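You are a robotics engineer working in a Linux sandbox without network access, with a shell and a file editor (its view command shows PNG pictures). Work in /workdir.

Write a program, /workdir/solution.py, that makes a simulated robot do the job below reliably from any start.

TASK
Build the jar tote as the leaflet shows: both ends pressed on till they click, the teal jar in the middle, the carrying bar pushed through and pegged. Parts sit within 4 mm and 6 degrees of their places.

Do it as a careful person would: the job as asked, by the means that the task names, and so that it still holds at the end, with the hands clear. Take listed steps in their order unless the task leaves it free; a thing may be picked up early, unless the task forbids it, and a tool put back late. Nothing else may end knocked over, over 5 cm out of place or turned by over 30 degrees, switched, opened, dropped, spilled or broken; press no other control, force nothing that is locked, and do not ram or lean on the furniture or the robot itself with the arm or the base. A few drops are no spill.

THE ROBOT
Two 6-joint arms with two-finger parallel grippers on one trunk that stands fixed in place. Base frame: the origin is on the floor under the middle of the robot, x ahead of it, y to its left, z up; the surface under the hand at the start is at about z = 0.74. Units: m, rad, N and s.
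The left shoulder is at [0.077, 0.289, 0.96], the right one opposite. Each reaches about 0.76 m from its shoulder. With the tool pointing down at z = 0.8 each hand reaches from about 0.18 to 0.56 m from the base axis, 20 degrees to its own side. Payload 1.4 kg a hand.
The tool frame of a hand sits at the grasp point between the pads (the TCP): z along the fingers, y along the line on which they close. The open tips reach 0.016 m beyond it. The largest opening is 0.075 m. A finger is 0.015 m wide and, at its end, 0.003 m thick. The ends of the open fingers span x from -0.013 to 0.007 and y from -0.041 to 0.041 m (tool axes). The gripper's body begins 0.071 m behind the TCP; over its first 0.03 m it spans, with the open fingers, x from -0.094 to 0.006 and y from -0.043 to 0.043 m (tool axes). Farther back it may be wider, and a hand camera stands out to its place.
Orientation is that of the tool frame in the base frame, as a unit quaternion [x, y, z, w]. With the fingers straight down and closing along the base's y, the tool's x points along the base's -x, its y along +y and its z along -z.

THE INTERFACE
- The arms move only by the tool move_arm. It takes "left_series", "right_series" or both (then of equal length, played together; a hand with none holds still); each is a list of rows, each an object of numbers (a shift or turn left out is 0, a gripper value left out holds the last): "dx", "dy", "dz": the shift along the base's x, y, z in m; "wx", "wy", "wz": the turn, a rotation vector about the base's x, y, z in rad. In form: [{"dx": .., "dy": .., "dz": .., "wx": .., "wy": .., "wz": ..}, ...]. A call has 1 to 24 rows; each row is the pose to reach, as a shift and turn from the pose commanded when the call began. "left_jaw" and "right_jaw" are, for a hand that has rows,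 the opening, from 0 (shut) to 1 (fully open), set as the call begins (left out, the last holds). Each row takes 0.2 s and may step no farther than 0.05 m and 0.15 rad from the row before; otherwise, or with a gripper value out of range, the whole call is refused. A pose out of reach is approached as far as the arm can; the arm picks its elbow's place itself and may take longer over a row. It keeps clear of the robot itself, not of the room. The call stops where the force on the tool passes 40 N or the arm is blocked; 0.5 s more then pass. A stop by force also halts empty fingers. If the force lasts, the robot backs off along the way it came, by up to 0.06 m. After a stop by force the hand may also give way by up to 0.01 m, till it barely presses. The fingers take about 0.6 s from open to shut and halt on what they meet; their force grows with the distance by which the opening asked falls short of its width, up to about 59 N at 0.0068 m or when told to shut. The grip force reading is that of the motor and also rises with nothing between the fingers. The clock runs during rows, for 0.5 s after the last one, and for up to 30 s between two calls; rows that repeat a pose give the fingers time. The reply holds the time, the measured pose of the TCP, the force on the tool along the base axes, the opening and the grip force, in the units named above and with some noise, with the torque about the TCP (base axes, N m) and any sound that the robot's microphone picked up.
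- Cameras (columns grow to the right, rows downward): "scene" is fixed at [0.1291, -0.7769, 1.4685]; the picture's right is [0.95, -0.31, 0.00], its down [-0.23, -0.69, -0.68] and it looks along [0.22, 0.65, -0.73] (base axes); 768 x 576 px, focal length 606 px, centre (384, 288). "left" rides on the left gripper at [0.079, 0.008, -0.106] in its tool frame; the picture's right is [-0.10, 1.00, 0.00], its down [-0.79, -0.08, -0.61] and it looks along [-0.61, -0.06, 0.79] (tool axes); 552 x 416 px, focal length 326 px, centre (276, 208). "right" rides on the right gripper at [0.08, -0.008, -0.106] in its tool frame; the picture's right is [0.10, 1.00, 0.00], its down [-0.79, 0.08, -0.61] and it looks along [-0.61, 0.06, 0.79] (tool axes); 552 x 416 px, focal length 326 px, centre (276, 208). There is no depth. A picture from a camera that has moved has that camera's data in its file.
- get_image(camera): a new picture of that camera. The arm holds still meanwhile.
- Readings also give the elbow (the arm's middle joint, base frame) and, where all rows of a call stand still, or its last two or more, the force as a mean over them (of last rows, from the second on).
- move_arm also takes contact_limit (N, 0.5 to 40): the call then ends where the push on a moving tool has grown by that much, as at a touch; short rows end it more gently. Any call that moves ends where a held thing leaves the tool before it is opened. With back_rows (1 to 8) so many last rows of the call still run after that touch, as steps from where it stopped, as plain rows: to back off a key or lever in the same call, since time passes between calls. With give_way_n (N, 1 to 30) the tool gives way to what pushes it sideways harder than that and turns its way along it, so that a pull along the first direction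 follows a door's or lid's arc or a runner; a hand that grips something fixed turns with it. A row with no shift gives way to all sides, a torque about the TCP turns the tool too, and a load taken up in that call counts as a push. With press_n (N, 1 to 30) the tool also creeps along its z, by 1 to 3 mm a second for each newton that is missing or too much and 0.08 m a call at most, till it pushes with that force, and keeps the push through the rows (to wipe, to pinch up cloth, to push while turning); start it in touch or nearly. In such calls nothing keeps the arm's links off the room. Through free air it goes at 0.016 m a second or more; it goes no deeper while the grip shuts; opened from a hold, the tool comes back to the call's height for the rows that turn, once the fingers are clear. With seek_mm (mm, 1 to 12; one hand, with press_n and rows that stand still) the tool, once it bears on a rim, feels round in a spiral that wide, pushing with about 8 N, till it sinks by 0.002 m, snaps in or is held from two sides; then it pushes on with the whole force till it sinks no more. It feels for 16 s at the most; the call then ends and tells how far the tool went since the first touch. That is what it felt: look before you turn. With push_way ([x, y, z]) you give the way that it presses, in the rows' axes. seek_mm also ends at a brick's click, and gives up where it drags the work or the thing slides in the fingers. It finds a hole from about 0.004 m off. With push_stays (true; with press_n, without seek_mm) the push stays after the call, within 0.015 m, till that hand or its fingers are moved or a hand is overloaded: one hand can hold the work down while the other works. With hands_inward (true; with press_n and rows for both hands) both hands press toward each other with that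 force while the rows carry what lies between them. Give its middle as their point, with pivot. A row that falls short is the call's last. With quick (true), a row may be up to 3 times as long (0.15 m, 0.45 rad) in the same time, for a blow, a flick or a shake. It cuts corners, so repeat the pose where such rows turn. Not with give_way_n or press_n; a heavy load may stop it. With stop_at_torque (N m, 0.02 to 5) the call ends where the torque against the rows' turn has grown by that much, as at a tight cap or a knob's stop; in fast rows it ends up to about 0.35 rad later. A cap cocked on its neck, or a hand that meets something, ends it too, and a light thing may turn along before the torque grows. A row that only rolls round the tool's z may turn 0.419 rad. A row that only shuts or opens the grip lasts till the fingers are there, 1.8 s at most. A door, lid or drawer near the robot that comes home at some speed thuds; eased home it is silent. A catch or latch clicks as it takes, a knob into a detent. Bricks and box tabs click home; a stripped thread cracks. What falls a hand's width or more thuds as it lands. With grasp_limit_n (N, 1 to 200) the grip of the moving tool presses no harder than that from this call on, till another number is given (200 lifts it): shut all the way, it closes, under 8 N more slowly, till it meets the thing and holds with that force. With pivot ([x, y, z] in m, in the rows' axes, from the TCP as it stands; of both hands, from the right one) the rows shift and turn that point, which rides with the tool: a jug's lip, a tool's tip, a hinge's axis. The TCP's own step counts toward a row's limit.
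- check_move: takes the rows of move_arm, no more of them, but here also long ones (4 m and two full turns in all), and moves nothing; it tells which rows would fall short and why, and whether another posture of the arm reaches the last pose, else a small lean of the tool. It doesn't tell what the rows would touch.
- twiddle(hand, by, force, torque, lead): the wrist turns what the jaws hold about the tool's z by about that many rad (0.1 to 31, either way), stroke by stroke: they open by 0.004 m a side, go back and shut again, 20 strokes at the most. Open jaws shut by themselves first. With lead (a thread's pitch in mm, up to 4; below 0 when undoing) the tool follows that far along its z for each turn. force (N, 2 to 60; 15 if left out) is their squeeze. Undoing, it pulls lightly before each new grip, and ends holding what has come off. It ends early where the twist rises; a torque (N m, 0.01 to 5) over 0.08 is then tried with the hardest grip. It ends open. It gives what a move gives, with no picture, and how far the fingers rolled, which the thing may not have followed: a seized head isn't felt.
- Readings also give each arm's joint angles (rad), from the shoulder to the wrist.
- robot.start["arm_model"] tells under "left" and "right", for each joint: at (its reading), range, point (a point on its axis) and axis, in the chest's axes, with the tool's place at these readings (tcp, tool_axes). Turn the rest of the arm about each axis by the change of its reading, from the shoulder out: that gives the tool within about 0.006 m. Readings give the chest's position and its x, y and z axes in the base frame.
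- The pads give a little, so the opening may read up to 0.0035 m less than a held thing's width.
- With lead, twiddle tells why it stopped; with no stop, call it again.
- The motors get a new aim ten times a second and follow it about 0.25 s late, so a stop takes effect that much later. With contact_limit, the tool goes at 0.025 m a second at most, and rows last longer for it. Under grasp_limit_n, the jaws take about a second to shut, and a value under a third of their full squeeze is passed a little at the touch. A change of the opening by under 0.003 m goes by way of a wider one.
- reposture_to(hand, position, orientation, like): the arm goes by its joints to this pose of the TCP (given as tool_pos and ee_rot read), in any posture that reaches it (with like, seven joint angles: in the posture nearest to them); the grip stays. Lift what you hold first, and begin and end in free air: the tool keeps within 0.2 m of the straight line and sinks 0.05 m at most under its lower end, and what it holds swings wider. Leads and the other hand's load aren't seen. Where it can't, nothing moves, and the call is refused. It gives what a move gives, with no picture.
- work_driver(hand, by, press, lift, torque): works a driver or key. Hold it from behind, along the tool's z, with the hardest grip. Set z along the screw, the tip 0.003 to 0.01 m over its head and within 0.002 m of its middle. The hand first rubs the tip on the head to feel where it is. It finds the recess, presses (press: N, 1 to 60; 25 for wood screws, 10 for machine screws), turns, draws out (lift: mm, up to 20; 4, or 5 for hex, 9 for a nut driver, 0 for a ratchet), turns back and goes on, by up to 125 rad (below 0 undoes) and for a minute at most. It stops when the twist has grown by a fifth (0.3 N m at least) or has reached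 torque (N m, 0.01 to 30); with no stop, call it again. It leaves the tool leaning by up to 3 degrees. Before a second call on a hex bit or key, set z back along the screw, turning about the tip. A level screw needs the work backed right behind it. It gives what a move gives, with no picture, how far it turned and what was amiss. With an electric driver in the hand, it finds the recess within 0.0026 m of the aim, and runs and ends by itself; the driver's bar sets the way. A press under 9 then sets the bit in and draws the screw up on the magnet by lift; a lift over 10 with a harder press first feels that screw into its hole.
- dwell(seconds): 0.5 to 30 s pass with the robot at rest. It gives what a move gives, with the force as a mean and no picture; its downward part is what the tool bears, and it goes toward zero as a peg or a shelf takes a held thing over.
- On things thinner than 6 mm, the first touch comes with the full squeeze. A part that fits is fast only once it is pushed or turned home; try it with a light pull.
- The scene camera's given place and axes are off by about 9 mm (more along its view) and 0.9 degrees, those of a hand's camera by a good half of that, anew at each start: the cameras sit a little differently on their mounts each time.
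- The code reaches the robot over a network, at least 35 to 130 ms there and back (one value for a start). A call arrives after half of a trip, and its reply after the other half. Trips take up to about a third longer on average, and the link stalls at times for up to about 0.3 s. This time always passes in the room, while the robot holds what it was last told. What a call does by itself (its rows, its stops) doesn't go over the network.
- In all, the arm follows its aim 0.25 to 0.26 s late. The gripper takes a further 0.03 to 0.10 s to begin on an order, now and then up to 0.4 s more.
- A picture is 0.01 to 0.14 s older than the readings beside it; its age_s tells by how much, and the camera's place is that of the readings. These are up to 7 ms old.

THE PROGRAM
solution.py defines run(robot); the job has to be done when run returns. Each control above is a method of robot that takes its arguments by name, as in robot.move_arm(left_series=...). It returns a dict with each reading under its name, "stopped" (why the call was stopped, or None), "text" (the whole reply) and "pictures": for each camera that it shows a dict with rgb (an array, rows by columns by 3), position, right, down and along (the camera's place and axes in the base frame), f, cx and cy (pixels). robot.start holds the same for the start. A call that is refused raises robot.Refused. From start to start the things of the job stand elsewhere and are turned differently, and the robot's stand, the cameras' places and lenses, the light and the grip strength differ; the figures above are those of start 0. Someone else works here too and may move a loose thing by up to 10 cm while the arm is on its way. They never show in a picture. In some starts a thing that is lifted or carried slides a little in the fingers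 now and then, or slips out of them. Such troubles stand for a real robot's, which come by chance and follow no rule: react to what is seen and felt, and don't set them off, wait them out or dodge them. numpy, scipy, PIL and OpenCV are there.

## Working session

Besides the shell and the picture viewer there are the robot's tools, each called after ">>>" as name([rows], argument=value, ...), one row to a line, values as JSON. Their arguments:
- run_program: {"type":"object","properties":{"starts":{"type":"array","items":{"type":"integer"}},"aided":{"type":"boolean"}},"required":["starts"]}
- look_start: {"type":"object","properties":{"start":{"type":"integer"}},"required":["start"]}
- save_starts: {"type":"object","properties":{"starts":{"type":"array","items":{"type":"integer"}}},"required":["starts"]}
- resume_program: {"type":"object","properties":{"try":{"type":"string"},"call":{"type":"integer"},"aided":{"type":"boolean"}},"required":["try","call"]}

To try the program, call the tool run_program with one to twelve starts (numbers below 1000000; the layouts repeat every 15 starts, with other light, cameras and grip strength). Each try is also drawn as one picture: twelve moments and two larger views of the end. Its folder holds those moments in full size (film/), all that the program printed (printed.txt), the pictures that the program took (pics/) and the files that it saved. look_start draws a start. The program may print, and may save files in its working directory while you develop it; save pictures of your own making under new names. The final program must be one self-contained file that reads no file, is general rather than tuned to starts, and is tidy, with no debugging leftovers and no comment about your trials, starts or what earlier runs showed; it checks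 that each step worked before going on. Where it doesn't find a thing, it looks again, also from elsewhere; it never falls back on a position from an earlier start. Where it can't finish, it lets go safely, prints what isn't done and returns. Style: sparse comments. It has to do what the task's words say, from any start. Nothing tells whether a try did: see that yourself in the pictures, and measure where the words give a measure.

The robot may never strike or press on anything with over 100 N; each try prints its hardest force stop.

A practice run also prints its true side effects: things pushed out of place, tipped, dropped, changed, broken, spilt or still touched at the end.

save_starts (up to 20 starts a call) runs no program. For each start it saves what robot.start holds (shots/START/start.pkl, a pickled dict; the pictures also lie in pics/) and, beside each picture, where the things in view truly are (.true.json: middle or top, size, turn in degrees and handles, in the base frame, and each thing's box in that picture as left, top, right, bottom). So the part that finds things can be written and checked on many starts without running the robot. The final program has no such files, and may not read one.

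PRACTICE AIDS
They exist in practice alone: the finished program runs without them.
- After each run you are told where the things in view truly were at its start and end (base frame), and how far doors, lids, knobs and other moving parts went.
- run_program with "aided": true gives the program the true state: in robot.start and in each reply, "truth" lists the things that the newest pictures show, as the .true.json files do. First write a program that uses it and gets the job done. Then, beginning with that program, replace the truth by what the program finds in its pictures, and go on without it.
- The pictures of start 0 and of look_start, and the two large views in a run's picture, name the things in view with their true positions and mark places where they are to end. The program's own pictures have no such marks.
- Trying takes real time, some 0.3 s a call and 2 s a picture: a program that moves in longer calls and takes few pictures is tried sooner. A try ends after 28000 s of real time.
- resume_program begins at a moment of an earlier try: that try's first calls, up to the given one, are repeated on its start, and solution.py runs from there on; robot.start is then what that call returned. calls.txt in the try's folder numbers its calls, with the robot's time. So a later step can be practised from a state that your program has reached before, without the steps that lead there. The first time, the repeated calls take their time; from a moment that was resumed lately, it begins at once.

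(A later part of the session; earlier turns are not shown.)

```bash
cd /workdir; cat src/h_grasp.py
```

```text
# ---------------------------------------------------------------- grasps, and the places where parts go

# The tool's pose in the thing's frame once it is held and as the fingers close, which may tip it.
Grasp = namedtuple("Grasp", "hold take width opening tip cost")
BACK, ABOVE = 0.025, 0.035


def pinch(point, across, along, lean, width, cost=0.0, tip=0, short=0):
    along = rot(across * lean * DEG) @ along
    hold = pose(np.multiply(point, MM), np.c_[np.cross(across, along), across, along]) @ pose(-PAD - short * MM * EZ)
    take = turned(hold, EX * tip * DEG, np.array([0, 0, 0.018]))
    take = take @ pose(-0.013 * abs(np.sin(tip * DEG)) * EZ)
    opening = min(width + 16 + 14 * abs(np.sin(tip * DEG)), 74)
    return Grasp(hold, take, width * MM, opening * MM, tip, cost + (lean / 60) ** 2 + abs(tip) / 15 + short / 8)


def blind(x, lean):
    """Whether the hand's camera sees neither shoulder of a slat held like this."""
    return x > np.interp(lean, (-40, -10, 10, 30), (-10, -45, -45, -90))


def make_grasps():
    leans = range(-130, 131, 10)
    sideways = [lean for lean in leans if abs(lean) > 40]
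    grasps = {"end": [pinch((0, 0, 163), EX, -EZ, lean, 16, cost=0.3) for lean in leans]
              + [pinch((0, 0, 146), EY, -EZ, lean, 44) for lean in leans]
              + [pinch((0, 0, z), EY, -EZ, lean, 44, short=4) for z in (133, 146, 157) for lean in sideways[::2]]
              + [pinch((0, y, z), EX, -EY, lean, 16, cost=1.5) for y, z in ((48, 8), (25, 90), (14, 130))
                 for lean in (-40, -20, 0, 20, 40)],
              "slat": [pinch((x, 0, 14), EY, -EZ, lean, 12, cost=(x / 80) ** 2 + blind(x, lean), tip=tip)
                       for x in range(-90, 91, 15) for lean in range(-40, 41, 10) for tip in (0, -15, 15, -25, 25, -35, 35)]
              + [pinch((x, -4, 14), EZ, EY, lean, 28, cost=1 + (x / 60) ** 2) for x in range(-90, 91, 30)
                 for lean in (-30, 0, 30)],
              "bar": [pinch((x, 0, 2), EY, -EZ, lean, 16) for x in range(-120, 121, 15) for lean in range(-45, 46, 15)]
              + [pinch((x, -3, 0), EZ, EY, lean, 16, cost=1) for x in range(-120, 121, 30) for lean in (-30, 0, 30)],
              "jar": [pinch((0, 0, 56), EY, -EZ, lean, 42.4) for lean in leans]
              + [pinch((0, 0, 30), EY, -EZ, lean, 50, cost=1) for lean in leans],
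              "peg": [pinch((0, 0, 45), EY, -EZ, lean, 14) for lean in leans]
              + [pinch((0, 0, 45), EY, -EZ, lean, 14, short=4) for lean in sideways]}
    for kind, choice in grasps.items():
        bodies = [(grasp, hand_balls(round(grasp.width / MM))[:-FINGER_BALLS]) for grasp in choice]
        grasps[kind] = [grasp for grasp, balls in bodies
                        if (SHAPES[kind].distance(carry(grasp.hold, balls[:, :3])) > balls[:, 3] + 0.003).all()]
    grasps["teal jar"] = grasps["jar"]
    return grasps


GRASPS = make_grasps()
# The turns that leave a thing as it was.
ALIKE = {kind: np.array([flat(0, 0, 0, yaw * DEG) for yaw in range(0, 360, 15)]) for kind in ROUND}
ALIKE["end"] = ALIKE["jar"][::12]
for name in ("slat", "bar"):
    ALIKE[name] = np.array([turned(np.eye(4), np.pi * axis, SHAPES[name].middle) for axis in (0 * EX, EX, EY, EZ)])


def straightening(kind, T):
    """Of the turns that leave a thing as it was, the one that best undoes the turn of the pose T."""
    return ALIKE[kind][np.einsum("ab,nba->n", T[:3, :3], ALIKE[kind][:, :3, :3]).argmax()]


# How far a part may stay behind after its stages. One that is well in drops home by itself; a pull might lift the tote.
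LAGS = {"slat": (4.5, 7.5, np.inf), "peg": (3.4, 5, 6.5)}


class Site:
    """Where a part goes in its base, and how it gets there against the way.

    It arrives at hover, is lined up at ready till its key points are within play, and goes in by stages.
    It must be held within a span of its length. Snug tells how closely its seat, the goal in the floor, fixes it.
    """

    def __init__(self, name, kind, base, place, keys, play, hover, ready, stages, snug, way=EZ, span=(-150, 150)):
        self.name, self.kind, self.base, self.place, self.goal, self.way = name, kind, base, place, place, way
        self.keys, self.play, self.span = np.array(keys) * MM, play * MM, np.array(span) * MM
        self.ready, self.stages, self.snug = ready, stages, snug
        self.hover, self.lags = self.backed(hover * MM), np.array(LAGS.get(kind, (4.2,) * 3)) * MM

    def pose(self):
        return self.base.pose() @ self.place

    def backed(self, by):
        return shifted(self.ready, by * self.way)

    def draw(self):
        """The shift that takes a peg, and the bar with it, to its goal."""
        return np.clip((inv(self.base.place @ self.place) @ self.goal)[0, 3], -0.006, 0.006) * EX * (self.kind == "peg")

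    def miss(self, thing, step):
        """How far each key point of a thing is from where a step has it, along the site's axes."""
        return carry(inv(self.pose()) @ thing.pose(), self.keys) - carry(step, self.keys)

    def offset(self, thing):
        """The shift of a seated part's middle from its goal, and its turn."""
        middle = pose(thing.shape.middle)
        offset = gap(self.goal @ middle, thing.place @ straightening(self.kind, inv(self.goal) @ thing.place) @ middle)
        return offset * (1, 1, 1, 1, 1, self.kind not in ROUND)

    def holds(self, thing, within=3.5 * MM):
        """A peg is judged apart from how far the bar has slid."""
        offset = self.offset(thing) * (self.kind != "peg", 1, 1, 1, 1, 1)
        return norm(offset[:3]) < within and norm(offset[3:]) < 5 * DEG


def at(x=0.0, y=0.0, z=0.0):
    return pose(np.array([x, y, z]) * MM)


def end_site(floor, side):
    return Site("end", "end", floor, at(115 * side, 0, 12), [(0, -20, 0), (0, 20, 0)], 1, 23, at(z=15), [[at(z=6)]],
                doubt(0.1, 0.05), span=(125, 171))


def slat_site(floor, side, level):
    """One tenon dips in, the shoulder is drawn against that end, and then the other tenon follows.

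    Both come in over the ends' sloping flanks, which lead them into the slots.
    """
    mouth = 58 - 28 * level

    def slant(shift, low, high):
        first, second = (np.array([x, -side * np.interp(z, (-7, -2), (0, 2)), mouth + z]) for x, z in ((107, low), (-107, high)))
        along = unit(first - second)
        across = unit(np.cross(EZ, along))
        return pose(((first + second) / 2 + shift * EX) * MM, np.c_[along, across, np.cross(along, across)])

    stages = [[slant(-3, -2, 14), slant(-3, -9, 9)],
              [slant(3.5, -9, 9), slant(3.5, -9, 2), slant(3, -9, -2), slant(1.5, -13, -13)],
              [at(z=mouth - 18), at(z=-1)]]
    return Site(("lower slat", "upper slat")[level], "slat", floor, at(0, 43.1 * side, 26 + 28 * level),
                [(107, 0, 0), (-107, 0, 0)], 1.6, 15, slant(-3, 5, 20), stages, doubt((0.8, 0.4, 0.15), (1, 0.05, 0.15)))


def jar_site(floor, side):
    kind = "jar" if side else "teal jar"
    return Site(kind, kind, floor, at(68 * side, 0, 12), [(0, 0, 0)], 2, 68, at(z=11), [[at(z=-1)]],
                doubt((1, 1, 0.15), (0.2, 0.2, 90)))


def circling(first, last, radii, count):
    """Steps from one point to another that wind round the way between them, and end on it."""
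    across = np.linalg.svd(np.subtract([last], first))[2][1:]
    turns = 1.1 * np.arange(count)
    rings = np.linspace(*radii, count)[:, None] * np.c_[np.cos(turns), np.sin(turns)] @ across
    return [at(*point) for point in np.linspace(first, last, count) + rings] + [at(*last)]


def bar_site(floor, turn, leg):
    """Through the first end till the bar balances in it, on through the second end, and to the middle if need be.

    The second end rocks back at a touch, and drops over the tip when the circling bar finds its hole.
    """
    place, tip, snug = flat(0, 0, 0.1581, turn), [(147, 0, 0)], doubt((30, 0.6, 0.7), (0.7, 0.15, 0.25))
    if leg == 0:
        return Site("bar's first end", "bar", floor, place @ at(-115), tip, 0.6, 22, at(-159),
                    [[at(-148)], [at(-85)], [at()]], doubt((30, 0.6, 0.7), (0.7, 9, 9)), -EX, (-80, -20))
    if leg == 1:
        stages = [circling((-34, 0, 0), (-33, 0, 0), (0.5, 2.2), 14), circling((-12, 0, 0), (0, 0, 0), (1.2, 1), 14)]
        return Site("bar", "bar", floor, place, tip, 1, 71, at(-44), stages, snug, -EX, (50, 95))
    return Site("bar", "bar", floor, place, tip, 2, 9, at(-2), [[at()]], snug, -EX, (-70, 70))


def peg_site(bar, side):
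    """The peg finds its hole, and draws the bar out a little so that its head passes the end."""
    out = side * np.sign(bar.place[0, 0])
    stages = [circling((0, 0, 20), (0, 0, 16.5), (1, 1), 12), [at(1.5 * out, 0, 18), at(1.5 * out, 0, 10)], [at(z=0.5)]]
    site = Site("peg", "peg", bar, at(132 * out, 0, -14), [(0, 0, 0)], 0.8, 19, at(z=25), stages,
                doubt((30, 0.8, 0.5), (2, 2, 90)))
    site.goal = at(132 * side, 0, 143.5)
    return site


def way_out(tools):
    """The way by which open fingers leave a thing: up, unless one of them lies under it."""
    y, z = tools[..., :3, 1], tools[..., :3, 2]
    return unit(EZ - y * y[..., 2:] - z * abs(y[..., 2:]))


def cramped(spare, room, ease=0.0):
    """The cost of having only so much distance to spare, and only so much room in the joints."""
    costs = 4 * (1 - np.minimum(spare / 0.01, 1)) ** 2 + 2 * (1 - np.minimum(room / 0.25, 1)) ** 2
    return np.where((spare > 0.0015 - ease) & (room > 0.03 - 10 * ease), costs, np.inf)


def strain(world, arm, poses, opening, skip, load=None, beside=None, ease=0.0):
    """The cost of each row of tool poses: small with room to spare, else infinite.

    The other arm is at rest or at the joint angles beside. The load holds points of the part at a row's last pose.
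    """
    q = arm.solve(poses)
    room = arm.room(q).min(1)
    able = np.nonzero(room > 0)[0]
    costs, other = np.full(len(poses), np.inf), world.other(arm)
    for some in np.array_split(able, len(able) // 200 + 1):
        if len(some):
            spare = world.clearance(arm, q[some].reshape(-1, 6), opening, skip,
                                    moved={other: other.rest if beside is None else beside})
            spare = spare.reshape(len(some), -1).min(1)
            balls = arm.balls(q[some, -1], opening)
            if load is not None:
                links = balls[:, :ARM_BALLS]
                spare = np.minimum(spare, (norm(links[:, :, None, :3] - load) - links[..., 3:]).min((1, 2)) - 0.008)
            costs[some] = cramped(spare, room[some], ease) + world.intruding(balls[:, :-FINGER_BALLS]) / 0.012
    return costs


def moving(tools, *shifts):
    """Rows of poses: each tool pose under each of the shifts."""
    poses = np.repeat(tools[:, None], len(shifts), 1)
    for column, shift in enumerate(shifts):
        poses[:, column, :3, 3] += shift
    return poses


def strains(world, arm, frames, tools, openings, moves, skip, **options):
    """Costs by tool pose, given in a thing's frame, and by frame; moves gives the shifts for tool poses."""
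    costs = np.zeros((len(tools), len(frames)))
    for opening in np.unique(openings):
        some, back = np.unique(tools[openings == opening], axis=0, return_inverse=True)
        poses = (frames @ some[:, None]).reshape(-1, 4, 4)
        found = strain(world, arm, moving(poses, *moves(poses)), opening, skip, **options)
        costs[openings == opening] = found.reshape(len(some), -1)[back.ravel()]
    return costs


def taking(world, arm, thing, T, grasps, **options):
    """The costs of taking a thing from the pose T, or from several, by grasp and by turn that leaves it as it was."""
    def moves(tools):
        return -BACK * tools[:, :3, 2], ABOVE * EZ - BACK * tools[:, :3, 2], 0.045 * EZ, 0

    frames = (T[..., None, :, :] @ ALIKE[thing.kind]).reshape(-1, 4, 4)
    costs = strains(world, arm, frames, np.array([grasp.take for grasp in grasps]),
                    np.array([grasp.opening for grasp in grasps]), moves, [thing], **options)
    stands = (frames[:, 2, 2] > 0.99) & (thing.parent is None)
    return np.where(np.outer([grasp.tip != 0 for grasp in grasps], ~stands), np.inf, costs)


def leaving(world, arm, site, holds, widths, skip=(), ease=0.0):
    T, last = site.pose(), site.stages[-1][-1]
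    third = T[:3, :3] @ gap(last, site.hover)[:3] / 3
    costs = np.maximum(
        strains(world, arm, T @ last @ ALIKE[site.kind], holds, widths + 0.006,
                lambda tools: (ABOVE * way_out(tools), third, 0), skip, ease=ease),
        strains(world, arm, T @ site.hover @ ALIKE[site.kind], holds, widths + 0.006, lambda tools: (-third, 0), skip,
                load=carry(T @ site.hover, SHAPES[site.kind].probes), ease=ease))
    tools = ALIKE[site.kind] @ holds[:, None]
    spots = (tools[..., :3, :3] @ PAD + tools[..., :3, 3])[..., SHAPES[site.kind].high.argmax()]
    if site.kind == "bar":
        costs += 1.5 * (tools[..., 0, 0] < 0.5) + (site.span[1] - spots) / 0.05
    return np.where((spots > site.span[0] - 5 * ease) & (spots < site.span[1] + 5 * ease), costs, np.inf)


def placing(world, arm, site):
    """The costs of taking the thing in a hand to a site, for each turn that leaves it as it was."""
    return leaving(world, arm, site, inv(arm.held.place)[None], np.array([arm.opening]), [arm.held], 0.002)[0]


def onward(world, arm, thing, sites):
    """The best grasps for a hand that is to bring a thing to one of the sites, and their costs."""
    grasps = [grasp for grasp in GRASPS[thing.kind] if not grasp.tip]
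    holds, widths = np.array([grasp.hold for grasp in grasps]), np.array([grasp.width for grasp in grasps])
    puts = np.min([np.full(len(grasps), 12.0)] + [leaving(world, arm, site, holds, widths, [thing]).min(1) for site in sites], 0)
    costs = puts + [grasp.cost * (1 + (put == 12)) for grasp, put in zip(grasps, puts)]
    best = np.argsort(costs)[:12]
    return [grasps[i] for i in best], costs[best]


def stopovers(world, thing, sites, tilt=0):
    """Free places where a thing can be let go on the table, and the cost of taking it on from each to one of the sites."""
    rests, rng, count = RESTS[thing.kind][:2][::-1 if thing.kind in HOLDERS else 1], world.rng, 3000
    ways = rng.integers(len(rests), size=count)
    spots = rng.uniform((0.25, -0.35, TABLE + 0.003, -np.pi), (0.58, 0.35, TABLE + 0.003, np.pi), (count, 4))
    rests = [pose(R=rot(rng.normal(size=3) * tilt)) @ rests[way] for way in ways]
    places = np.array([flat(*spot) @ shifted(rest, -lowest(thing.shape, rest) * EZ) for spot, rest in zip(spots, rests)])
    points = thing.shape.probes @ places[:, :3, :3].transpose(0, 2, 1) + places[:, None, :3, 3]
    spare = world.spare(points.reshape(-1, 3), np.zeros(points[..., 0].size), [thing]).reshape(count, -1).min(1)
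    free = np.nonzero((spare > 0.018) & world.bare(points).all(1))[0][:600 // (3 + len(ALIKE[thing.kind]) // 4)]
    costs = np.full(len(free), 20.0)
    for arm in world.arms if len(free) else ():
        grasps, own = onward(world, arm, thing, sites)
        takes = taking(world, arm, thing, places[free], grasps).reshape(len(grasps), len(free), -1)
        costs = np.minimum(costs, (own[:, None] + takes.min(2)).min(0))
    return places[free], costs + 6 * ways[free] * (thing.kind != "bar") + 3 * abs(spots[free, 1])


def laying(world, arm, thing, hold, width, places):
    """The costs of laying a thing down, by place and by turn that leaves it as it was."""
    frames = (places[:, None] @ ALIKE[thing.kind]).reshape(-1, 4, 4)
    return strains(world, arm, frames, hold[None], np.array([width + 0.016]),
                   lambda tools: (0, ABOVE * EZ, ABOVE * way_out(tools)), [thing]).reshape(len(places), len(ALIKE[thing.kind]))


def crowding(thing, hold, width, grasps):
    """The costs of a second hand on a held thing, by grasp and turn, as far as the hands themselves are in the way."""
    mine, theirs = hand_balls(round(width / MM) + 16), hand_balls(round(max(grasp.opening for grasp in grasps) / MM))
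    tools = inv(hold) @ ALIKE[thing.kind] @ np.array([grasp.hold for grasp in grasps])[:, None]
    centres = theirs[:, :3] @ tools[..., :3, :3].swapaxes(-1, -2) + tools[..., None, :3, 3]
    apart = (cdist(centres.reshape(-1, 3), mine[:, :3]) - mine[:, 3]).min(1).reshape(centres.shape[:3])
    return cramped((apart - theirs[:, 3]).min(2) - 0.012, 1)


def passing(world, giver, thing, hold, width, grasps, own):
    """How best to pass a thing to the other hand: the cost, the giver's joint angles, the grasp and its turn."""
    taker, rng, count = world.other(giver), world.rng, 1200
    pairs = (own[:, None] + crowding(thing, hold, width, grasps)).ravel()
    takes = (ALIKE[thing.kind] @ np.array([grasp.hold for grasp in grasps])[:, None]).reshape(-1, 4, 4)
    some = np.argsort(pairs)[:24]
    frames = np.array([pose(middle, rot(rng.normal(size=3) * 0.6) @ rot(EZ * rng.uniform(-np.pi, np.pi))
                            @ giver.chain.home[:3, :3] @ hold[:3, :3].T) @ pose(-thing.shape.middle)
                       for middle in rng.uniform((0.3, -0.15, 0.98), (0.47, 0.15, 1.1), (count, 3))])
    tools = frames @ hold
    costs = strain(world, giver, moving(tools, 0, -(BACK + ABOVE) * tools[:, :3, 2]), width + 0.016, [thing])
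    promise = costs + (pairs[some] + cramped(1, taker.room(taker.solve(frames[:, None] @ takes[some])))).min(1)
    found = [(np.inf, None, None, None)]
    for i in np.argsort(promise)[:min(np.isfinite(promise).sum(), 30)]:
        q = giver.solve(tools[i])
        if world.clearance(giver, q[None], width, load=Thing(thing.kind, thing.shape, inv(hold)), skip=[thing],
                           moved={taker: taker.rest}, lofty=True) > 0.02:
            total = costs[i] + own[:, None] + taking(world, taker, thing, frames[i], grasps, beside=q,
                                                     load=carry(frames[i], thing.shape.probes))
            best, turn = np.unravel_index(total.argmin(), total.shape)
            found.append((total.min() + 3, q, grasps[best], ALIKE[thing.kind][turn]))
    return min(found, key=lambda each: each[0])
```

```bash
cd /workdir; cat src/f_world.py
```

```text
# ---------------------------------------------------------------- the room: looking and moving in it

STOCK = {"floor": 1, "stand": 1, "end": 2, "slat": 4, "bar": 1, "block": 1, "teal jar": 1, "jar": 2, "peg": 2}
FAR = 0.04
PLATFORM = Shape().box(-200, 169, -460, 460, 0, 132, BLACK).done(0.1)
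POLE = Shape().lathe([(42, 0), (42, 900)], BLACK, -40, 0, 12).done(0.3)
LEAFLET = Shape().loft([[(0, y, 0), (200, y, 275), (300, y, 0)] for y in (-330, 330)], WHITE).done(0.1)
WALL = Shape().box(-500, 1000, 0, 300, 0, 900, WHITE).done(0.3)
CLEAR_SIGHT = unit((-0.32, 0, 1))


def trace(*a):
    pass


def sound(found):
    return found.count >= 10 and found.support > 0.5 and found.support + found.colour > 1.0


def backing(found):
    return (found.support - 0.6) * found.count


def unsure(spread, points, way):
    """The largest standard deviation that a spread of twists gives any of the points; along the way it counts less."""
    levers = (np.eye(3) - 0.7 * np.outer(way, way)) @ np.array([np.c_[np.eye(3), -skew(point)] for point in points])
    return np.sqrt(np.linalg.eigvalsh(levers @ spread @ levers.transpose(0, 2, 1)).max())


def holes_agree(view, T, blockers):
    """Votes on whether a bar's holes run as the pose T has them; its outline is the same a quarter turn on."""
    votes = 0
    for face, tip in itertools.product((EZ, -EZ, EY, -EY), (-EX, EX)):
        X = carry(T, np.outer(np.r_[108:124:4, 128:137] * MM, tip) + 0.0079 * face)
        pixels = -unit(X[-5]) @ T[:3, :3] @ face * 0.007 * view.f / X[-5, 2]
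        if pixels > 3 and view.sees(X, blockers).all():
            shades = view.sample(view.tones, view.project(X))[:, 2]
            holed = abs(shades[4:] - np.median(shades[:4])).max() > 0.6
            votes += 1 if holed == bool(face[2]) else -1
    return votes


class World:
    def __init__(self, robot):
        self.robot, self.belief, self.rng = robot, Belief(), np.random.default_rng(1)
        self.arms = [Arm(robot, hand, self.belief) for hand in HANDS]
        self.scene = Camera("scene", robot.start["pictures"]["scene"])
        self.belief.join(self.scene, doubt((7, 7, 12), 0.8))
        self.things = []
        # Until the table's edges have been seen, the wall and the leaflet count as close by.
        self.wall, self.leaflet = 0.44, (0.6, -0.07)
        self.green = np.zeros(GRID.shape[:2], bool)

    def other(self, arm):
        return self.arms[arm is self.arms[0]]

    def add(self, kind, place, sigma):
        thing = Thing(kind, SHAPES[kind], place)
        self.belief.join(thing, sigma)
        self.things.append(thing)
        return thing

    def forget(self, thing):
        self.things.remove(thing)
        self.belief.leave(thing)

    def lose(self, thing):
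        """A thing is not where it was. One that carries others is kept, but may be anywhere near."""
        if self.riders(thing):
            self.belief.loosen(thing.slot, doubt((40, 40, 0.15), (0.05, 0.05, 12)), keep=0)
            thing.hits = 0
            for each in [thing] + self.riders(thing):
                each.misses = 0
        else:
            self.forget(thing)

    def seat(self, thing, site):
        """A seat holds a part more exactly than pictures show it, except in the ways that it leaves free."""
        usual = doubt(1.5, 1.5)
        share = site.snug ** 2 / (site.snug ** 2 + usual ** 2)
        middle = pose(thing.shape.middle)
        thing.site, thing.place = site, stepped(site.goal @ middle, share * site.offset(thing)) @ inv(middle)
        self.belief.loosen(thing.slot, usual * np.sqrt(share), keep=0)

    def tow_pegs(self):
        """Pegs go along with the bar that they stand in."""
        for bar, peg in itertools.product(self.all("bar"), self.all("peg")):
            if bar.site and peg.site:
                peg.place[0, 3] = carry(inv(peg.parent.pose()), bar.middle())[0] + peg.site.goal[0, 3]

    def all(self, kind):
        return [thing for thing in self.things if thing.kind == kind]

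    def riders(self, thing, apart=()):
        """The parts that sit in a thing, and those that sit in them."""
        direct = [part for part in self.things if part.parent is thing and part not in apart]
        return direct + [rider for part in direct for rider in self.riders(part, apart)]

    def robot_parts(self, camera, eye):
        """The solids and balls of the robot as a camera at the pose eye has them."""
        solids, balls, back = [], [], inv(eye)
        for arm in self.arms:
            own = arm is camera.parent
            tool = inv(camera.place) if own else back @ arm.pose()
            solids += [(fingers(round(arm.opening / MM)), tool, MM), (PALM, tool, 2 * MM)]
            if not own:
                balls.append(arm.balls(arm.joints()[None], arm.opening)[0, :ARM_BALLS + 9])
        balls = np.concatenate(balls)
        return solids, np.c_[carry(back, balls[:, :3]), balls[:, 3]]

    def stage(self, thing, eye, parts, apart=()):
        """A thing with its riders as a camera at the pose eye has it: its shape, its pose and what may hide it."""
        back, members = inv(eye), [thing] + self.riders(thing, apart)
        whole = Cluster([(each.shape, inv(thing.pose()) @ each.pose()) for each in members]) if members[1:] else thing.shape
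        solids = parts[0] + [(other.shape, back @ other.pose(), 0.7 * MM) for other in self.things if other not in members]
        centres = np.array([carry(T, shape.middle) for shape, T, _ in solids + [(whole, back @ thing.pose(), 0)]])
        radii = np.array([shape.radius for shape, _, _ in solids] + [whole.radius + 0.02])
        cones = np.arcsin(np.minimum(radii / norm(centres), 1)) + np.pi * (radii > norm(centres))
        angles = np.arccos(np.clip(unit(centres) @ unit(centres[-1]), -1, 1))
        near = (angles < cones + cones[-1]) & (norm(centres) - radii < norm(centres[-1]) + radii[-1])
        return whole, back @ thing.pose(), ([solid for solid, keep in zip(solids, near) if keep], parts[1])

    def picture(self, camera):
        picture = self.robot.get_image(camera=camera.name)["pictures"][camera.name]
        if camera.parent is not None:
            camera.parent.note(camera_pose(picture) @ inv(camera.given))
        view, eye = View(picture, camera.table), camera.pose()
        loads = [(arm.held.shape, inv(eye) @ arm.held.pose(), 0) for arm in self.arms if arm.held and arm is not camera.parent]
        view.covered = view.silhouette(*self.robot_parts(camera, eye)) * (1 - view.silhouette(loads, margin=14))
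        return view

    def slack(self, thing):
        """How far a thing may have gone unnoticed, along its parent's axes; one column a way."""
        if thing.parent is None:
            ways = doubt((8, 8, 5 * thing.askew), (5 * thing.askew, 5 * thing.askew, 6))
        elif thing.parent in self.arms:
            ways = doubt((5, 0.3, 5), (0.5, 6, 0.5))
        elif thing.kind == "end":
            return np.array([[0.0855, 0, 0, 0, 1, 0]]).T * 3 * DEG
        elif thing.site is not None and thing.site.name == "bar":
            ways = doubt(0.5, 0.2)
        else:
            ways = doubt(3, 3)
        lengthwise = {"slat": 0.015, "bar": 0.025}.get(thing.kind, 0) * (1 if thing.site is None else 0.25)
        return np.c_[np.diag(ways), np.r_[lengthwise * thing.place[:3, 0], 0, 0, 0]]

    def shifts(self, thing, found):
        """Moves, in its own frame, that a search may overlook: a bar's along its edges, and a swing in the fingers."""
        if thing.kind == "bar" and thing.site and sound(found):
            return [pose(x * MM * EX) for x in sorted(range(-20, 21, 4), key=abs)]
        if thing.parent in self.arms and not sound(found):
            return [inv(thing.place) @ turned(thing.place, a * DEG * EY, PAD) for a in sorted(range(-30, 31, 2), key=abs)]
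        return []

    def vagueness(self, thing, camera, point=None):
        """How unsure it is, across the line of sight, where a camera has a point that goes with a thing."""
        X = carry(inv(camera.pose()), thing.middle() if point is None else point)
        across = skew(unit(X)) @ np.c_[np.eye(3), -skew(X)]
        return np.sqrt(np.trace(across @ self.belief.spread(thing, camera) @ across.T))

    def sight(self, view, camera, thing, focus):
        """Looks for one thing where it is expected. None if it is out of sight, else whether it is there."""
        eye = camera.pose()
        shape, expected, blockers = self.stage(thing, eye, self.robot_parts(camera, eye), focus)
        spread = self.belief.spread(thing, camera)
        if self.vagueness(thing, camera) > 0.008:
            if STOCK[thing.kind] > 1 and self.vagueness(self.all("floor")[0], camera, thing.middle()) > 0.008:
                return None
            found = max((view.find(shape, expected, spread, blockers, self.rng) for _ in range(3)),
                        key=lambda found: found.support * (found.count > 20))
            share = found.count / view.whole(shape, found.pose)
            if found.support < 0.7 or (share < 0.4 and not (thing in focus and found.support > 0.85 and found.count > 50)):
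                return None if share < 0.6 else False
        else:
            found = view.find(shape, expected, spread, blockers, self.rng)
        if found.count < 14:
            return None
        plain = found.count > min(100, 0.3 * view.whole(shape, found.pose))
        if plain and (thing in focus or found.support < 0.7):
            own = thing.parent is not None and thing.parent is camera.parent
            least = 0.8 if thing.parent in self.arms and not own else 0.68
            for scale in (1,) if sound(found) else (1, 1, 2, 3) if own else (1, 1, 1):
                slack = scale * adjoint(inv(eye)) @ thing.sway() @ self.slack(thing)
                wide = view.find(shape, expected, spread + slack @ slack.T, blockers, self.rng)
                gain = backing(wide._replace(count=min(wide.count, found.count))) - backing(found)
                if sound(wide) and wide.support > least and gain > max(7, 0.06 * found.count) and wide.count > 0.6 * found.count:
                    trace('   wide', thing.kind, '%.2f %d -> %.2f %d' % (found.support, found.count, wide.support, wide.count), gap(found.pose, wide.pose))
                    self.belief.loosen(thing.slot, scale * self.slack(thing))
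                    found = wide
                    break
        if plain and self.shifts(thing, found):
            found = self.sweep(view, camera, thing, found if sound(found) else Sighting(expected), spread, blockers) or found
        thing.score = found[3:]
        if not sound(found):
            return False if plain else None
        self.belief.loosen(thing.slot, self.slack(thing)[:, :6] / 120)
        self.accept(thing, camera, found)
        thing.clearest = max(thing.clearest, found.support)
        if thing.kind == "bar" and thing.site is None:
            thing.holes = np.clip(thing.holes + holes_agree(view, found.pose, blockers), -4, 4)
        return True

    def sweep(self, view, camera, thing, found, spread, blockers):
        """Tries a thing at each of its shifts, and puts it at one that fits clearly better."""
        moves, lost = self.shifts(thing, found), not sound(found)
        slack = adjoint(inv(camera.pose())) @ thing.sway() @ self.slack(thing) * (1 if lost else 0.5)
        fits = [view.align(thing.shape, start, start, spread + slack @ slack.T, blockers, lost) for start in found.pose @ moves]
        best, move = max(zip(fits, moves), key=lambda pair: backing(pair[0]))
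        if sound(best) and best.support > 0.75 and backing(best) > 5 + max(backing(found), 0 if lost else backing(fits[0])):
            trace('   swept', thing.kind, '%.2f %d -> %.2f %d' % (found.support, found.count, best.support, best.count), unscrew(move))
            thing.place = thing.place @ move
            self.belief.loosen(thing.slot, self.slack(thing))
            return best
        return None

    def accept(self, thing, camera, found):
        """Learns from a sighting, allowing for the shape itself being a little unsure."""
        frame = adjoint(found.pose @ pose(thing.shape.middle))
        sigma = 0.12 * MM * np.r_[np.ones(3), np.ones(3) / thing.shape.radius]
        share = np.linalg.inv(np.eye(6) + found.information @ (frame * sigma ** 2) @ frame.T)
        self.belief.learn(thing, camera, found.pose, share @ found.information, share @ found.pull)

    def check(self, view, camera, things, focus=()):
        """Corrects the belief by a picture, the things that show most first; returns those that it confirms."""
        eye, seen, sizes = camera.pose(), [], {}
        parts = self.robot_parts(camera, eye)
        for thing in things:
            riding = thing.parent in self.things and thing not in focus
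            if not riding and view.frames(carry(inv(eye) @ thing.pose(), thing.shape.probes)).sum() + len(self.riders(thing)) > 0:
                sizes[thing] = len(view.outline(*self.stage(thing, eye, parts, focus), 8).points)
        queue = sorted(filter(sizes.get, sizes), key=sizes.get, reverse=True)
        vague = {thing for thing in queue if self.vagueness(thing, camera) > 0.008}
        while queue:
            self.tow_pegs()
            thing = queue.pop(0)
            there = self.sight(view, camera, thing, focus)
            if there:
                thing.hits, thing.misses = thing.hits + 1, 0
                seen.append(thing)
            elif thing in vague and queue:
                # It gets a second turn once the others have told how the camera stands.
                vague.remove(thing)
                queue.append(thing)
            elif there is not None:
                thing.misses += 1
        return seen

    def look(self, camera, *focus):
        near = [thing for thing in self.things if any(
            norm(thing.middle() - other.middle()) < 0.1 + thing.shape.radius for other in focus)]
        return self.check(self.picture(camera), camera, near, focus)

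    def see_fingers(self, arm, view):
        """The fingers in their own camera's picture tell how it sits on the hand."""
        shape = fingers(round(arm.opening / MM))
        spread = self.belief.spread(arm, arm.camera)
        found = view.find(shape, inv(arm.camera.place), spread, ([], np.zeros((0, 4))), self.rng)
        if found.support > 0.6:
            self.belief.learn(arm, arm.camera, found.pose, found.information / 2, found.pull / 2)

    def aimed(self, arm, eyes, targets, rolls):
        """Tool poses that put a hand's camera at the eyes, with the targets clear of the fingers."""
        sight = unit(targets - eyes)
        side = unit(np.cross(EZ, sight))
        side = side * np.cos(rolls)[:, None] + np.cross(sight, side) * np.sin(rolls)[:, None]
        T = np.tile(np.eye(4), (len(eyes), 1, 1))
        T[:, :3, :3] = np.dstack([np.cross(side, sight), side, sight]) @ np.array([np.cross(EY, CLEAR_SIGHT), EY, CLEAR_SIGHT])
        T[:, :3, 3] = eyes - T[:, :3, :3] @ arm.camera.place[:3, 3]
        return T

    def bare(self, points):
        """Whether points lie over the part of the table that has been seen to be free of strange things."""
        columns, rows = np.moveaxis(np.round((points - GRID[0, 0]) / 0.01).astype(int)[..., :2], -1, 0)
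        inner = cv2.erode(cv2.dilate(self.green.astype(np.uint8), np.ones((3, 3))), np.ones((7, 7)), borderValue=0)
        return inner[np.clip(rows, 0, len(inner) - 1), np.clip(columns, 0, inner.shape[1] - 1)] > 0

    def intruding(self, balls):
        """How far balls dip toward the rest of the table, where anything may lie."""
        strange = ~self.bare(balls[..., :3]) & (balls[..., 0] > 0.27)
        return (np.maximum(TABLE + 0.07 - balls[..., 2] + balls[..., 3], 0) * strange).max(-1)

    def spare(self, points, radius, skip, moved=None):
        """The distance from each ball to the things and the furniture."""
        solids = [(thing.shape, (moved or {}).get(thing, thing.pose())) for thing in self.things if thing not in skip]
        solids += [(PLATFORM, pose(TABLE * EZ)), (POLE, pose(TABLE * EZ)), (WALL, pose((0, self.wall, TABLE))),
                   (LEAFLET, pose((*self.leaflet, TABLE)))]
        room = np.full(len(points), FAR)
        for shape, T in solids:
            near = np.nonzero(points[:, 2] - radius < carry(T, shape.corners)[:, 2].max() + FAR)[0]
            local = carry(inv(T), points[near])
            box = norm(np.maximum(np.maximum(shape.low - local, local - shape.high), 0))
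            close = box - radius[near] < room[near]
            if close.any():
                near, box = near[close], box[close]
                apart = shape.apart(local[close])
                room[near] = np.minimum(room[near], np.where(box > 0, np.maximum(apart, box), apart) - radius[near])
        return room

    def clearance(self, arm, q, opening, skip=(), load=None, lofty=False, moved=None):
        """The least distance from an arm and its load to all else, for each row of joint angles."""
        balls = arm.balls(q, opening)
        balls[:, :ARM_BALLS, 3] += 0.008
        hand, upper = balls[:, ARM_BALLS:ARM_BALLS + 28, None], balls[:, None, :4]
        limits = [2 * (norm(hand[..., :3] - upper[..., :3]) - hand[..., 3] - upper[..., 3] - 0.004).min((1, 2))]
        limits += [norm((q - posture) * LEVERS) - 0.02 for posture in arm.shunned]
        if load is not None:
            tools = arm.tool(q) @ load.place
            probes = load.shape.probes @ tools[:, :3, :3].transpose(0, 2, 1) + tools[:, None, :3, 3]
            limits.append((norm(probes[:, :, None] - balls[:, None, :12, :3]) - balls[:, None, :12, 3]).min((1, 2)) + 0.01)
            balls = np.concatenate([balls, np.dstack([probes, np.zeros(probes.shape[:2])])], 1)
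        points, radius = balls[..., :3].reshape(-1, 3), balls[..., 3].ravel()
        height = points[:, 2] - radius - TABLE
        room = np.minimum(0.28 * height if lofty else height + 0.003, self.spare(points, radius, [arm.held, *skip], moved))
        other = self.other(arm)
        theirs = other.balls((moved or {}).get(other, other.joints())[None], other.opening)[0]
        for group in np.split(theirs, [6, 12, ARM_BALLS + 5]):
            centre = group[:, :3].mean(0)
            near = np.nonzero(norm(points - centre) - radius < (norm(group[:, :3] - centre) + group[:, 3]).max() + FAR)[0]
            apart = (cdist(points[near], group[:, :3]) - group[:, 3]).min(1)
            room[near] = np.minimum(room[near], apart - radius[near] - 0.012)
        return np.min([room.reshape(len(q), -1).min(1)] + limits, 0)

    def stations(self, arm, ends):
        """Joint angles to travel by: raised and drawn-back copies of the ends, and poses all over the table."""
        base, poses = arm.chain.points[0], []
        for T in arm.tool(ends):
            inward = unit((base - T[:3, 3]) * (1, 1, 0))
            poses += [shifted(T, up * EZ + back * inward) for up in (0.03, 0.055, 0.08, 0.13, 0.2) for back in (0, 0.04, 0.1)]
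            poses += [shifted(T, -back * T[:3, 2]) for back in (0.04, 0.1)]
            poses += [stepped(T, self.rng.normal(size=6) * doubt(40, 12) + np.r_[0.07 * EZ, 0, 0, 0]) for _ in range(12)]
        for _ in range(90):
            turn, out, high, lean, spin = self.rng.uniform((-1.3, 0.2, 0.93, 0, -2), (1.3, 0.45, 1.15, 1.1, 2))
            R = rot(EZ * turn) @ rot(-EY * lean) @ rot(EZ * spin) @ arm.chain.home[:3, :3]
            poses.append(pose((base[0] + out * np.cos(turn), base[1] + out * np.sin(turn), high), R))
        for T in arm.tool(np.linspace(*ends, 42)[1:-1]):
            poses.append(shifted(T, self.rng.uniform((-0.1, -0.1, 0), (0.06, 0.1, 0.12))))
        q = arm.solve(np.array(poses))
        q = np.r_[q, ends[0] + np.array([[1, 0, 0, 0, 0, 0], [0, 0, 0, 0, 0, 1], [1, 0, 0, 0, 0, 1]]) * (ends[1] - ends[0])]
        return q[arm.room(q) > 0.04]

    def exposure(self, arm, q):
        """The cost of holding a load high up, or near the table's edge, at each row of joint angles."""
        if arm.held is None:
            return np.zeros(len(q))
        places = arm.tool(q) @ arm.held.place
        points = arm.held.shape.probes @ places[:, :3, :3].transpose(0, 2, 1) + places[:, None, :3, 3]
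        return 3 * np.maximum(points[..., 2].min(1) - TABLE - 0.1, 0) + 2 * np.maximum(0.33 - points[..., 0].mean(1), 0)

    def route(self, arm, goal, opening):
        """Joint angles to pass on the way to the goal; the margin asked for grows away from both ends."""
        ends = np.array([arm.joints(), goal])

        def spare(q):
            return self.clearance(arm, q, opening, load=arm.held, lofty=True)

        def clear(q, margin):
            allowed = (least + 5 * margin * cdist(q * LEVERS, ends * LEVERS)).min(1)
            return spare(q) >= np.minimum(margin, allowed)

        def snag(a, b, margin):
            q = np.linspace(a, b, int(norm((b - a) * LEVERS) / 0.012) + 3)[1:-1]
            for some in np.split(q[np.argsort(np.arange(len(q)) % 4, kind="stable")], [(len(q) + 3) // 4]):
                tight = some[~clear(some, margin)] if len(some) else some
                if len(tight):
                    return tight[len(tight) // 2]
            return None

        least = np.minimum(spare(ends), 0.02) - 0.0025
        if snag(*ends, 0.025) is None:
            return ends
        for margin, care in ((0.025, 1), (0.025, 0.3), (0.016, 0.3), (0.016, 0), (0.009, 0), (0.009, 0)):
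            nodes = self.stations(arm, ends)
            nodes = np.r_[ends, nodes[clear(nodes, margin)]]
            lengths, known = cdist(nodes * LEVERS, nodes * LEVERS), set()
            cost = lengths + 0.06 + care * np.maximum.outer(*2 * [self.exposure(arm, nodes)]) * (0.5 + 3 * lengths)
            for _ in range(150):
                before = dijkstra(cost, indices=1, return_predecessors=True)[1]
                if before[0] < 0:
                    break
                way = [0]
                while way[-1] != 1:
                    way.append(before[way[-1]])
                for a, b in zip(way, way[1:]):
                    tight = None if (a, b) in known else snag(nodes[a], nodes[b], margin)
                    if tight is not None:
                        # Other legs that pass close by are likely to be blocked as well.
                        far = norm((nodes - tight) * LEVERS)
                        foot = (far[:, None] ** 2 - far ** 2 + lengths ** 2) / (2 * lengths + 1e-9)
                        past = far[:, None] ** 2 - foot ** 2 + (foot - np.clip(foot, 0, lengths)) ** 2
                        cost += 0.15 * np.exp(-past / 0.035 ** 2) * (cost > 0)
                        cost[a, b] = cost[b, a] = 0
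                        break
                    known.add((a, b))
                else:
                    return nodes[way]
        return None

    def go(self, arm, goal, jaw=None, ask=True):
        """Takes an arm through free air to the joint angles; the other one is asked to make way if it must."""
        if arm.room(goal) < 0:
            raise Trouble(f"out of the {arm.hand} arm's reach")
        opening = arm.opening if jaw is None else jaw
        way = self.route(arm, goal, opening)
        if way is None and ask:
            self.park(self.other(arm), ask=False)
            way = self.route(arm, goal, opening)
        if way is None:
            raise Trouble(f"no way for the {arm.hand} arm")
        arm.follow(way, jaw)

    def park(self, arm, ask=True):
        if abs(arm.joints() - arm.rest).max() > 0.1 and not (arm.held and arm.held.site):
            self.go(arm, arm.rest, ask=ask)

    def telling(self, camera, eye, thing, apart):
        """The information on a thing's twist about the base origin that a picture from eye would give."""
        parts, lens = self.robot_parts(camera, eye), camera.lens
        shape, T, blockers = self.stage(thing, eye, parts, apart)
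        outline = lens.outline(shape, T, blockers)
        if outline.rim.sum() < 20:
            return np.zeros((6, 6))
        # A dark rim does not show against dark things behind it.
        dark = [(other.shape, inv(eye) @ other.pose(), 0) for other in self.all("floor") + self.all("bar") if other is not thing]
        shows = (outline.paint != DARK) | ~outline.rim
        beyond = 3 * (carry(T, outline.points) + np.pad(outline.normal, ((0, 0), (0, 1))) * MM)
        shows[~shows] = lens.sees(beyond[~shows], (parts[0] + dark, parts[1]))
        back = adjoint(inv(eye))
        return back.T @ lens.evidence(outline, T, shows)[0] @ back * shows.mean()

    def watch(self, watcher, thing, base, points, way, sweep, nearest=0.1, spoilt=()):
        """Takes a free hand's camera to where it best tells how a thing lies to a base.

        It stays clear of the sweep of the other arm and its load, and of the sides where views were spoilt, as by glare.
        """
        arm, rng, count = self.other(watcher), self.rng, 3000
        turn, rise, far, roll = rng.uniform((-np.pi, 0.1, 0.11, -2.5), (np.pi, 1.2, 0.33, 2.5), (count, 4)).T
        targets = rng.dirichlet(np.ones(len(points)), count) @ points
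        eyes = targets + far[:, None] * np.c_[np.cos(turn) * np.cos(rise), np.sin(turn) * np.cos(rise), np.sin(rise)]
        q = watcher.solve(self.aimed(watcher, eyes, targets + rng.normal(size=(count, 3)) * 0.12 * far[:, None], roll))
        alike = unit(eyes - targets) @ unit(np.reshape(spoilt, (-1, 3)) - points.mean(0)).T > np.cos(25 * DEG)
        q = q[(watcher.room(q) > 0.08) & (cdist(eyes, points).min(1) > nearest) & ~alike.any(1)][:400]
        for joints in sweep:
            moved = {arm: joints, arm.held: arm.held and arm.tool(joints) @ arm.held.place}
            if len(q):
                q = q[self.clearance(watcher, q, watcher.opening, lofty=True, moved=moved) > 0.018]
        H = self.belief.sway(thing) - self.belief.sway(base)
        around = adjoint(pose(points.mean(0)))
        spread = H @ self.belief.P @ H.T + (around * doubt(0.6, 0.2) ** 2) @ around.T
        loose = np.linalg.inv((around * doubt(3, 0.5) ** 2) @ around.T)
        scores = []
        for T in watcher.tool(q[:50]):
            held, fixed = (self.telling(watcher.camera, T @ watcher.camera.place, each, [thing]) for each in (thing, base))
            between = held @ np.linalg.solve(held + fixed + loose, fixed + loose)
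            scores.append(unsure(np.linalg.solve(np.eye(6) + spread @ between, spread), points, way))
        trace('watch', len(q), np.sort(scores)[:4] / MM)
        for best in np.argsort(scores)[:3]:
            route = self.route(watcher, q[best], watcher.opening)
            if route is not None:
                watcher.follow(route)
                return watcher.camera
        return None

    def examine(self, watcher, thing, *others):
        """Looks at a thing, and at others that show, from where it is best seen."""
        floor, = self.all("floor")
        points = carry(thing.pose(), thing.shape.probes[:2])
        self.watch(watcher, thing, floor, points, 0 * EZ, [self.other(watcher).joints()], 0.17)
        return thing in self.look(watcher.camera, thing, floor, *others)
```

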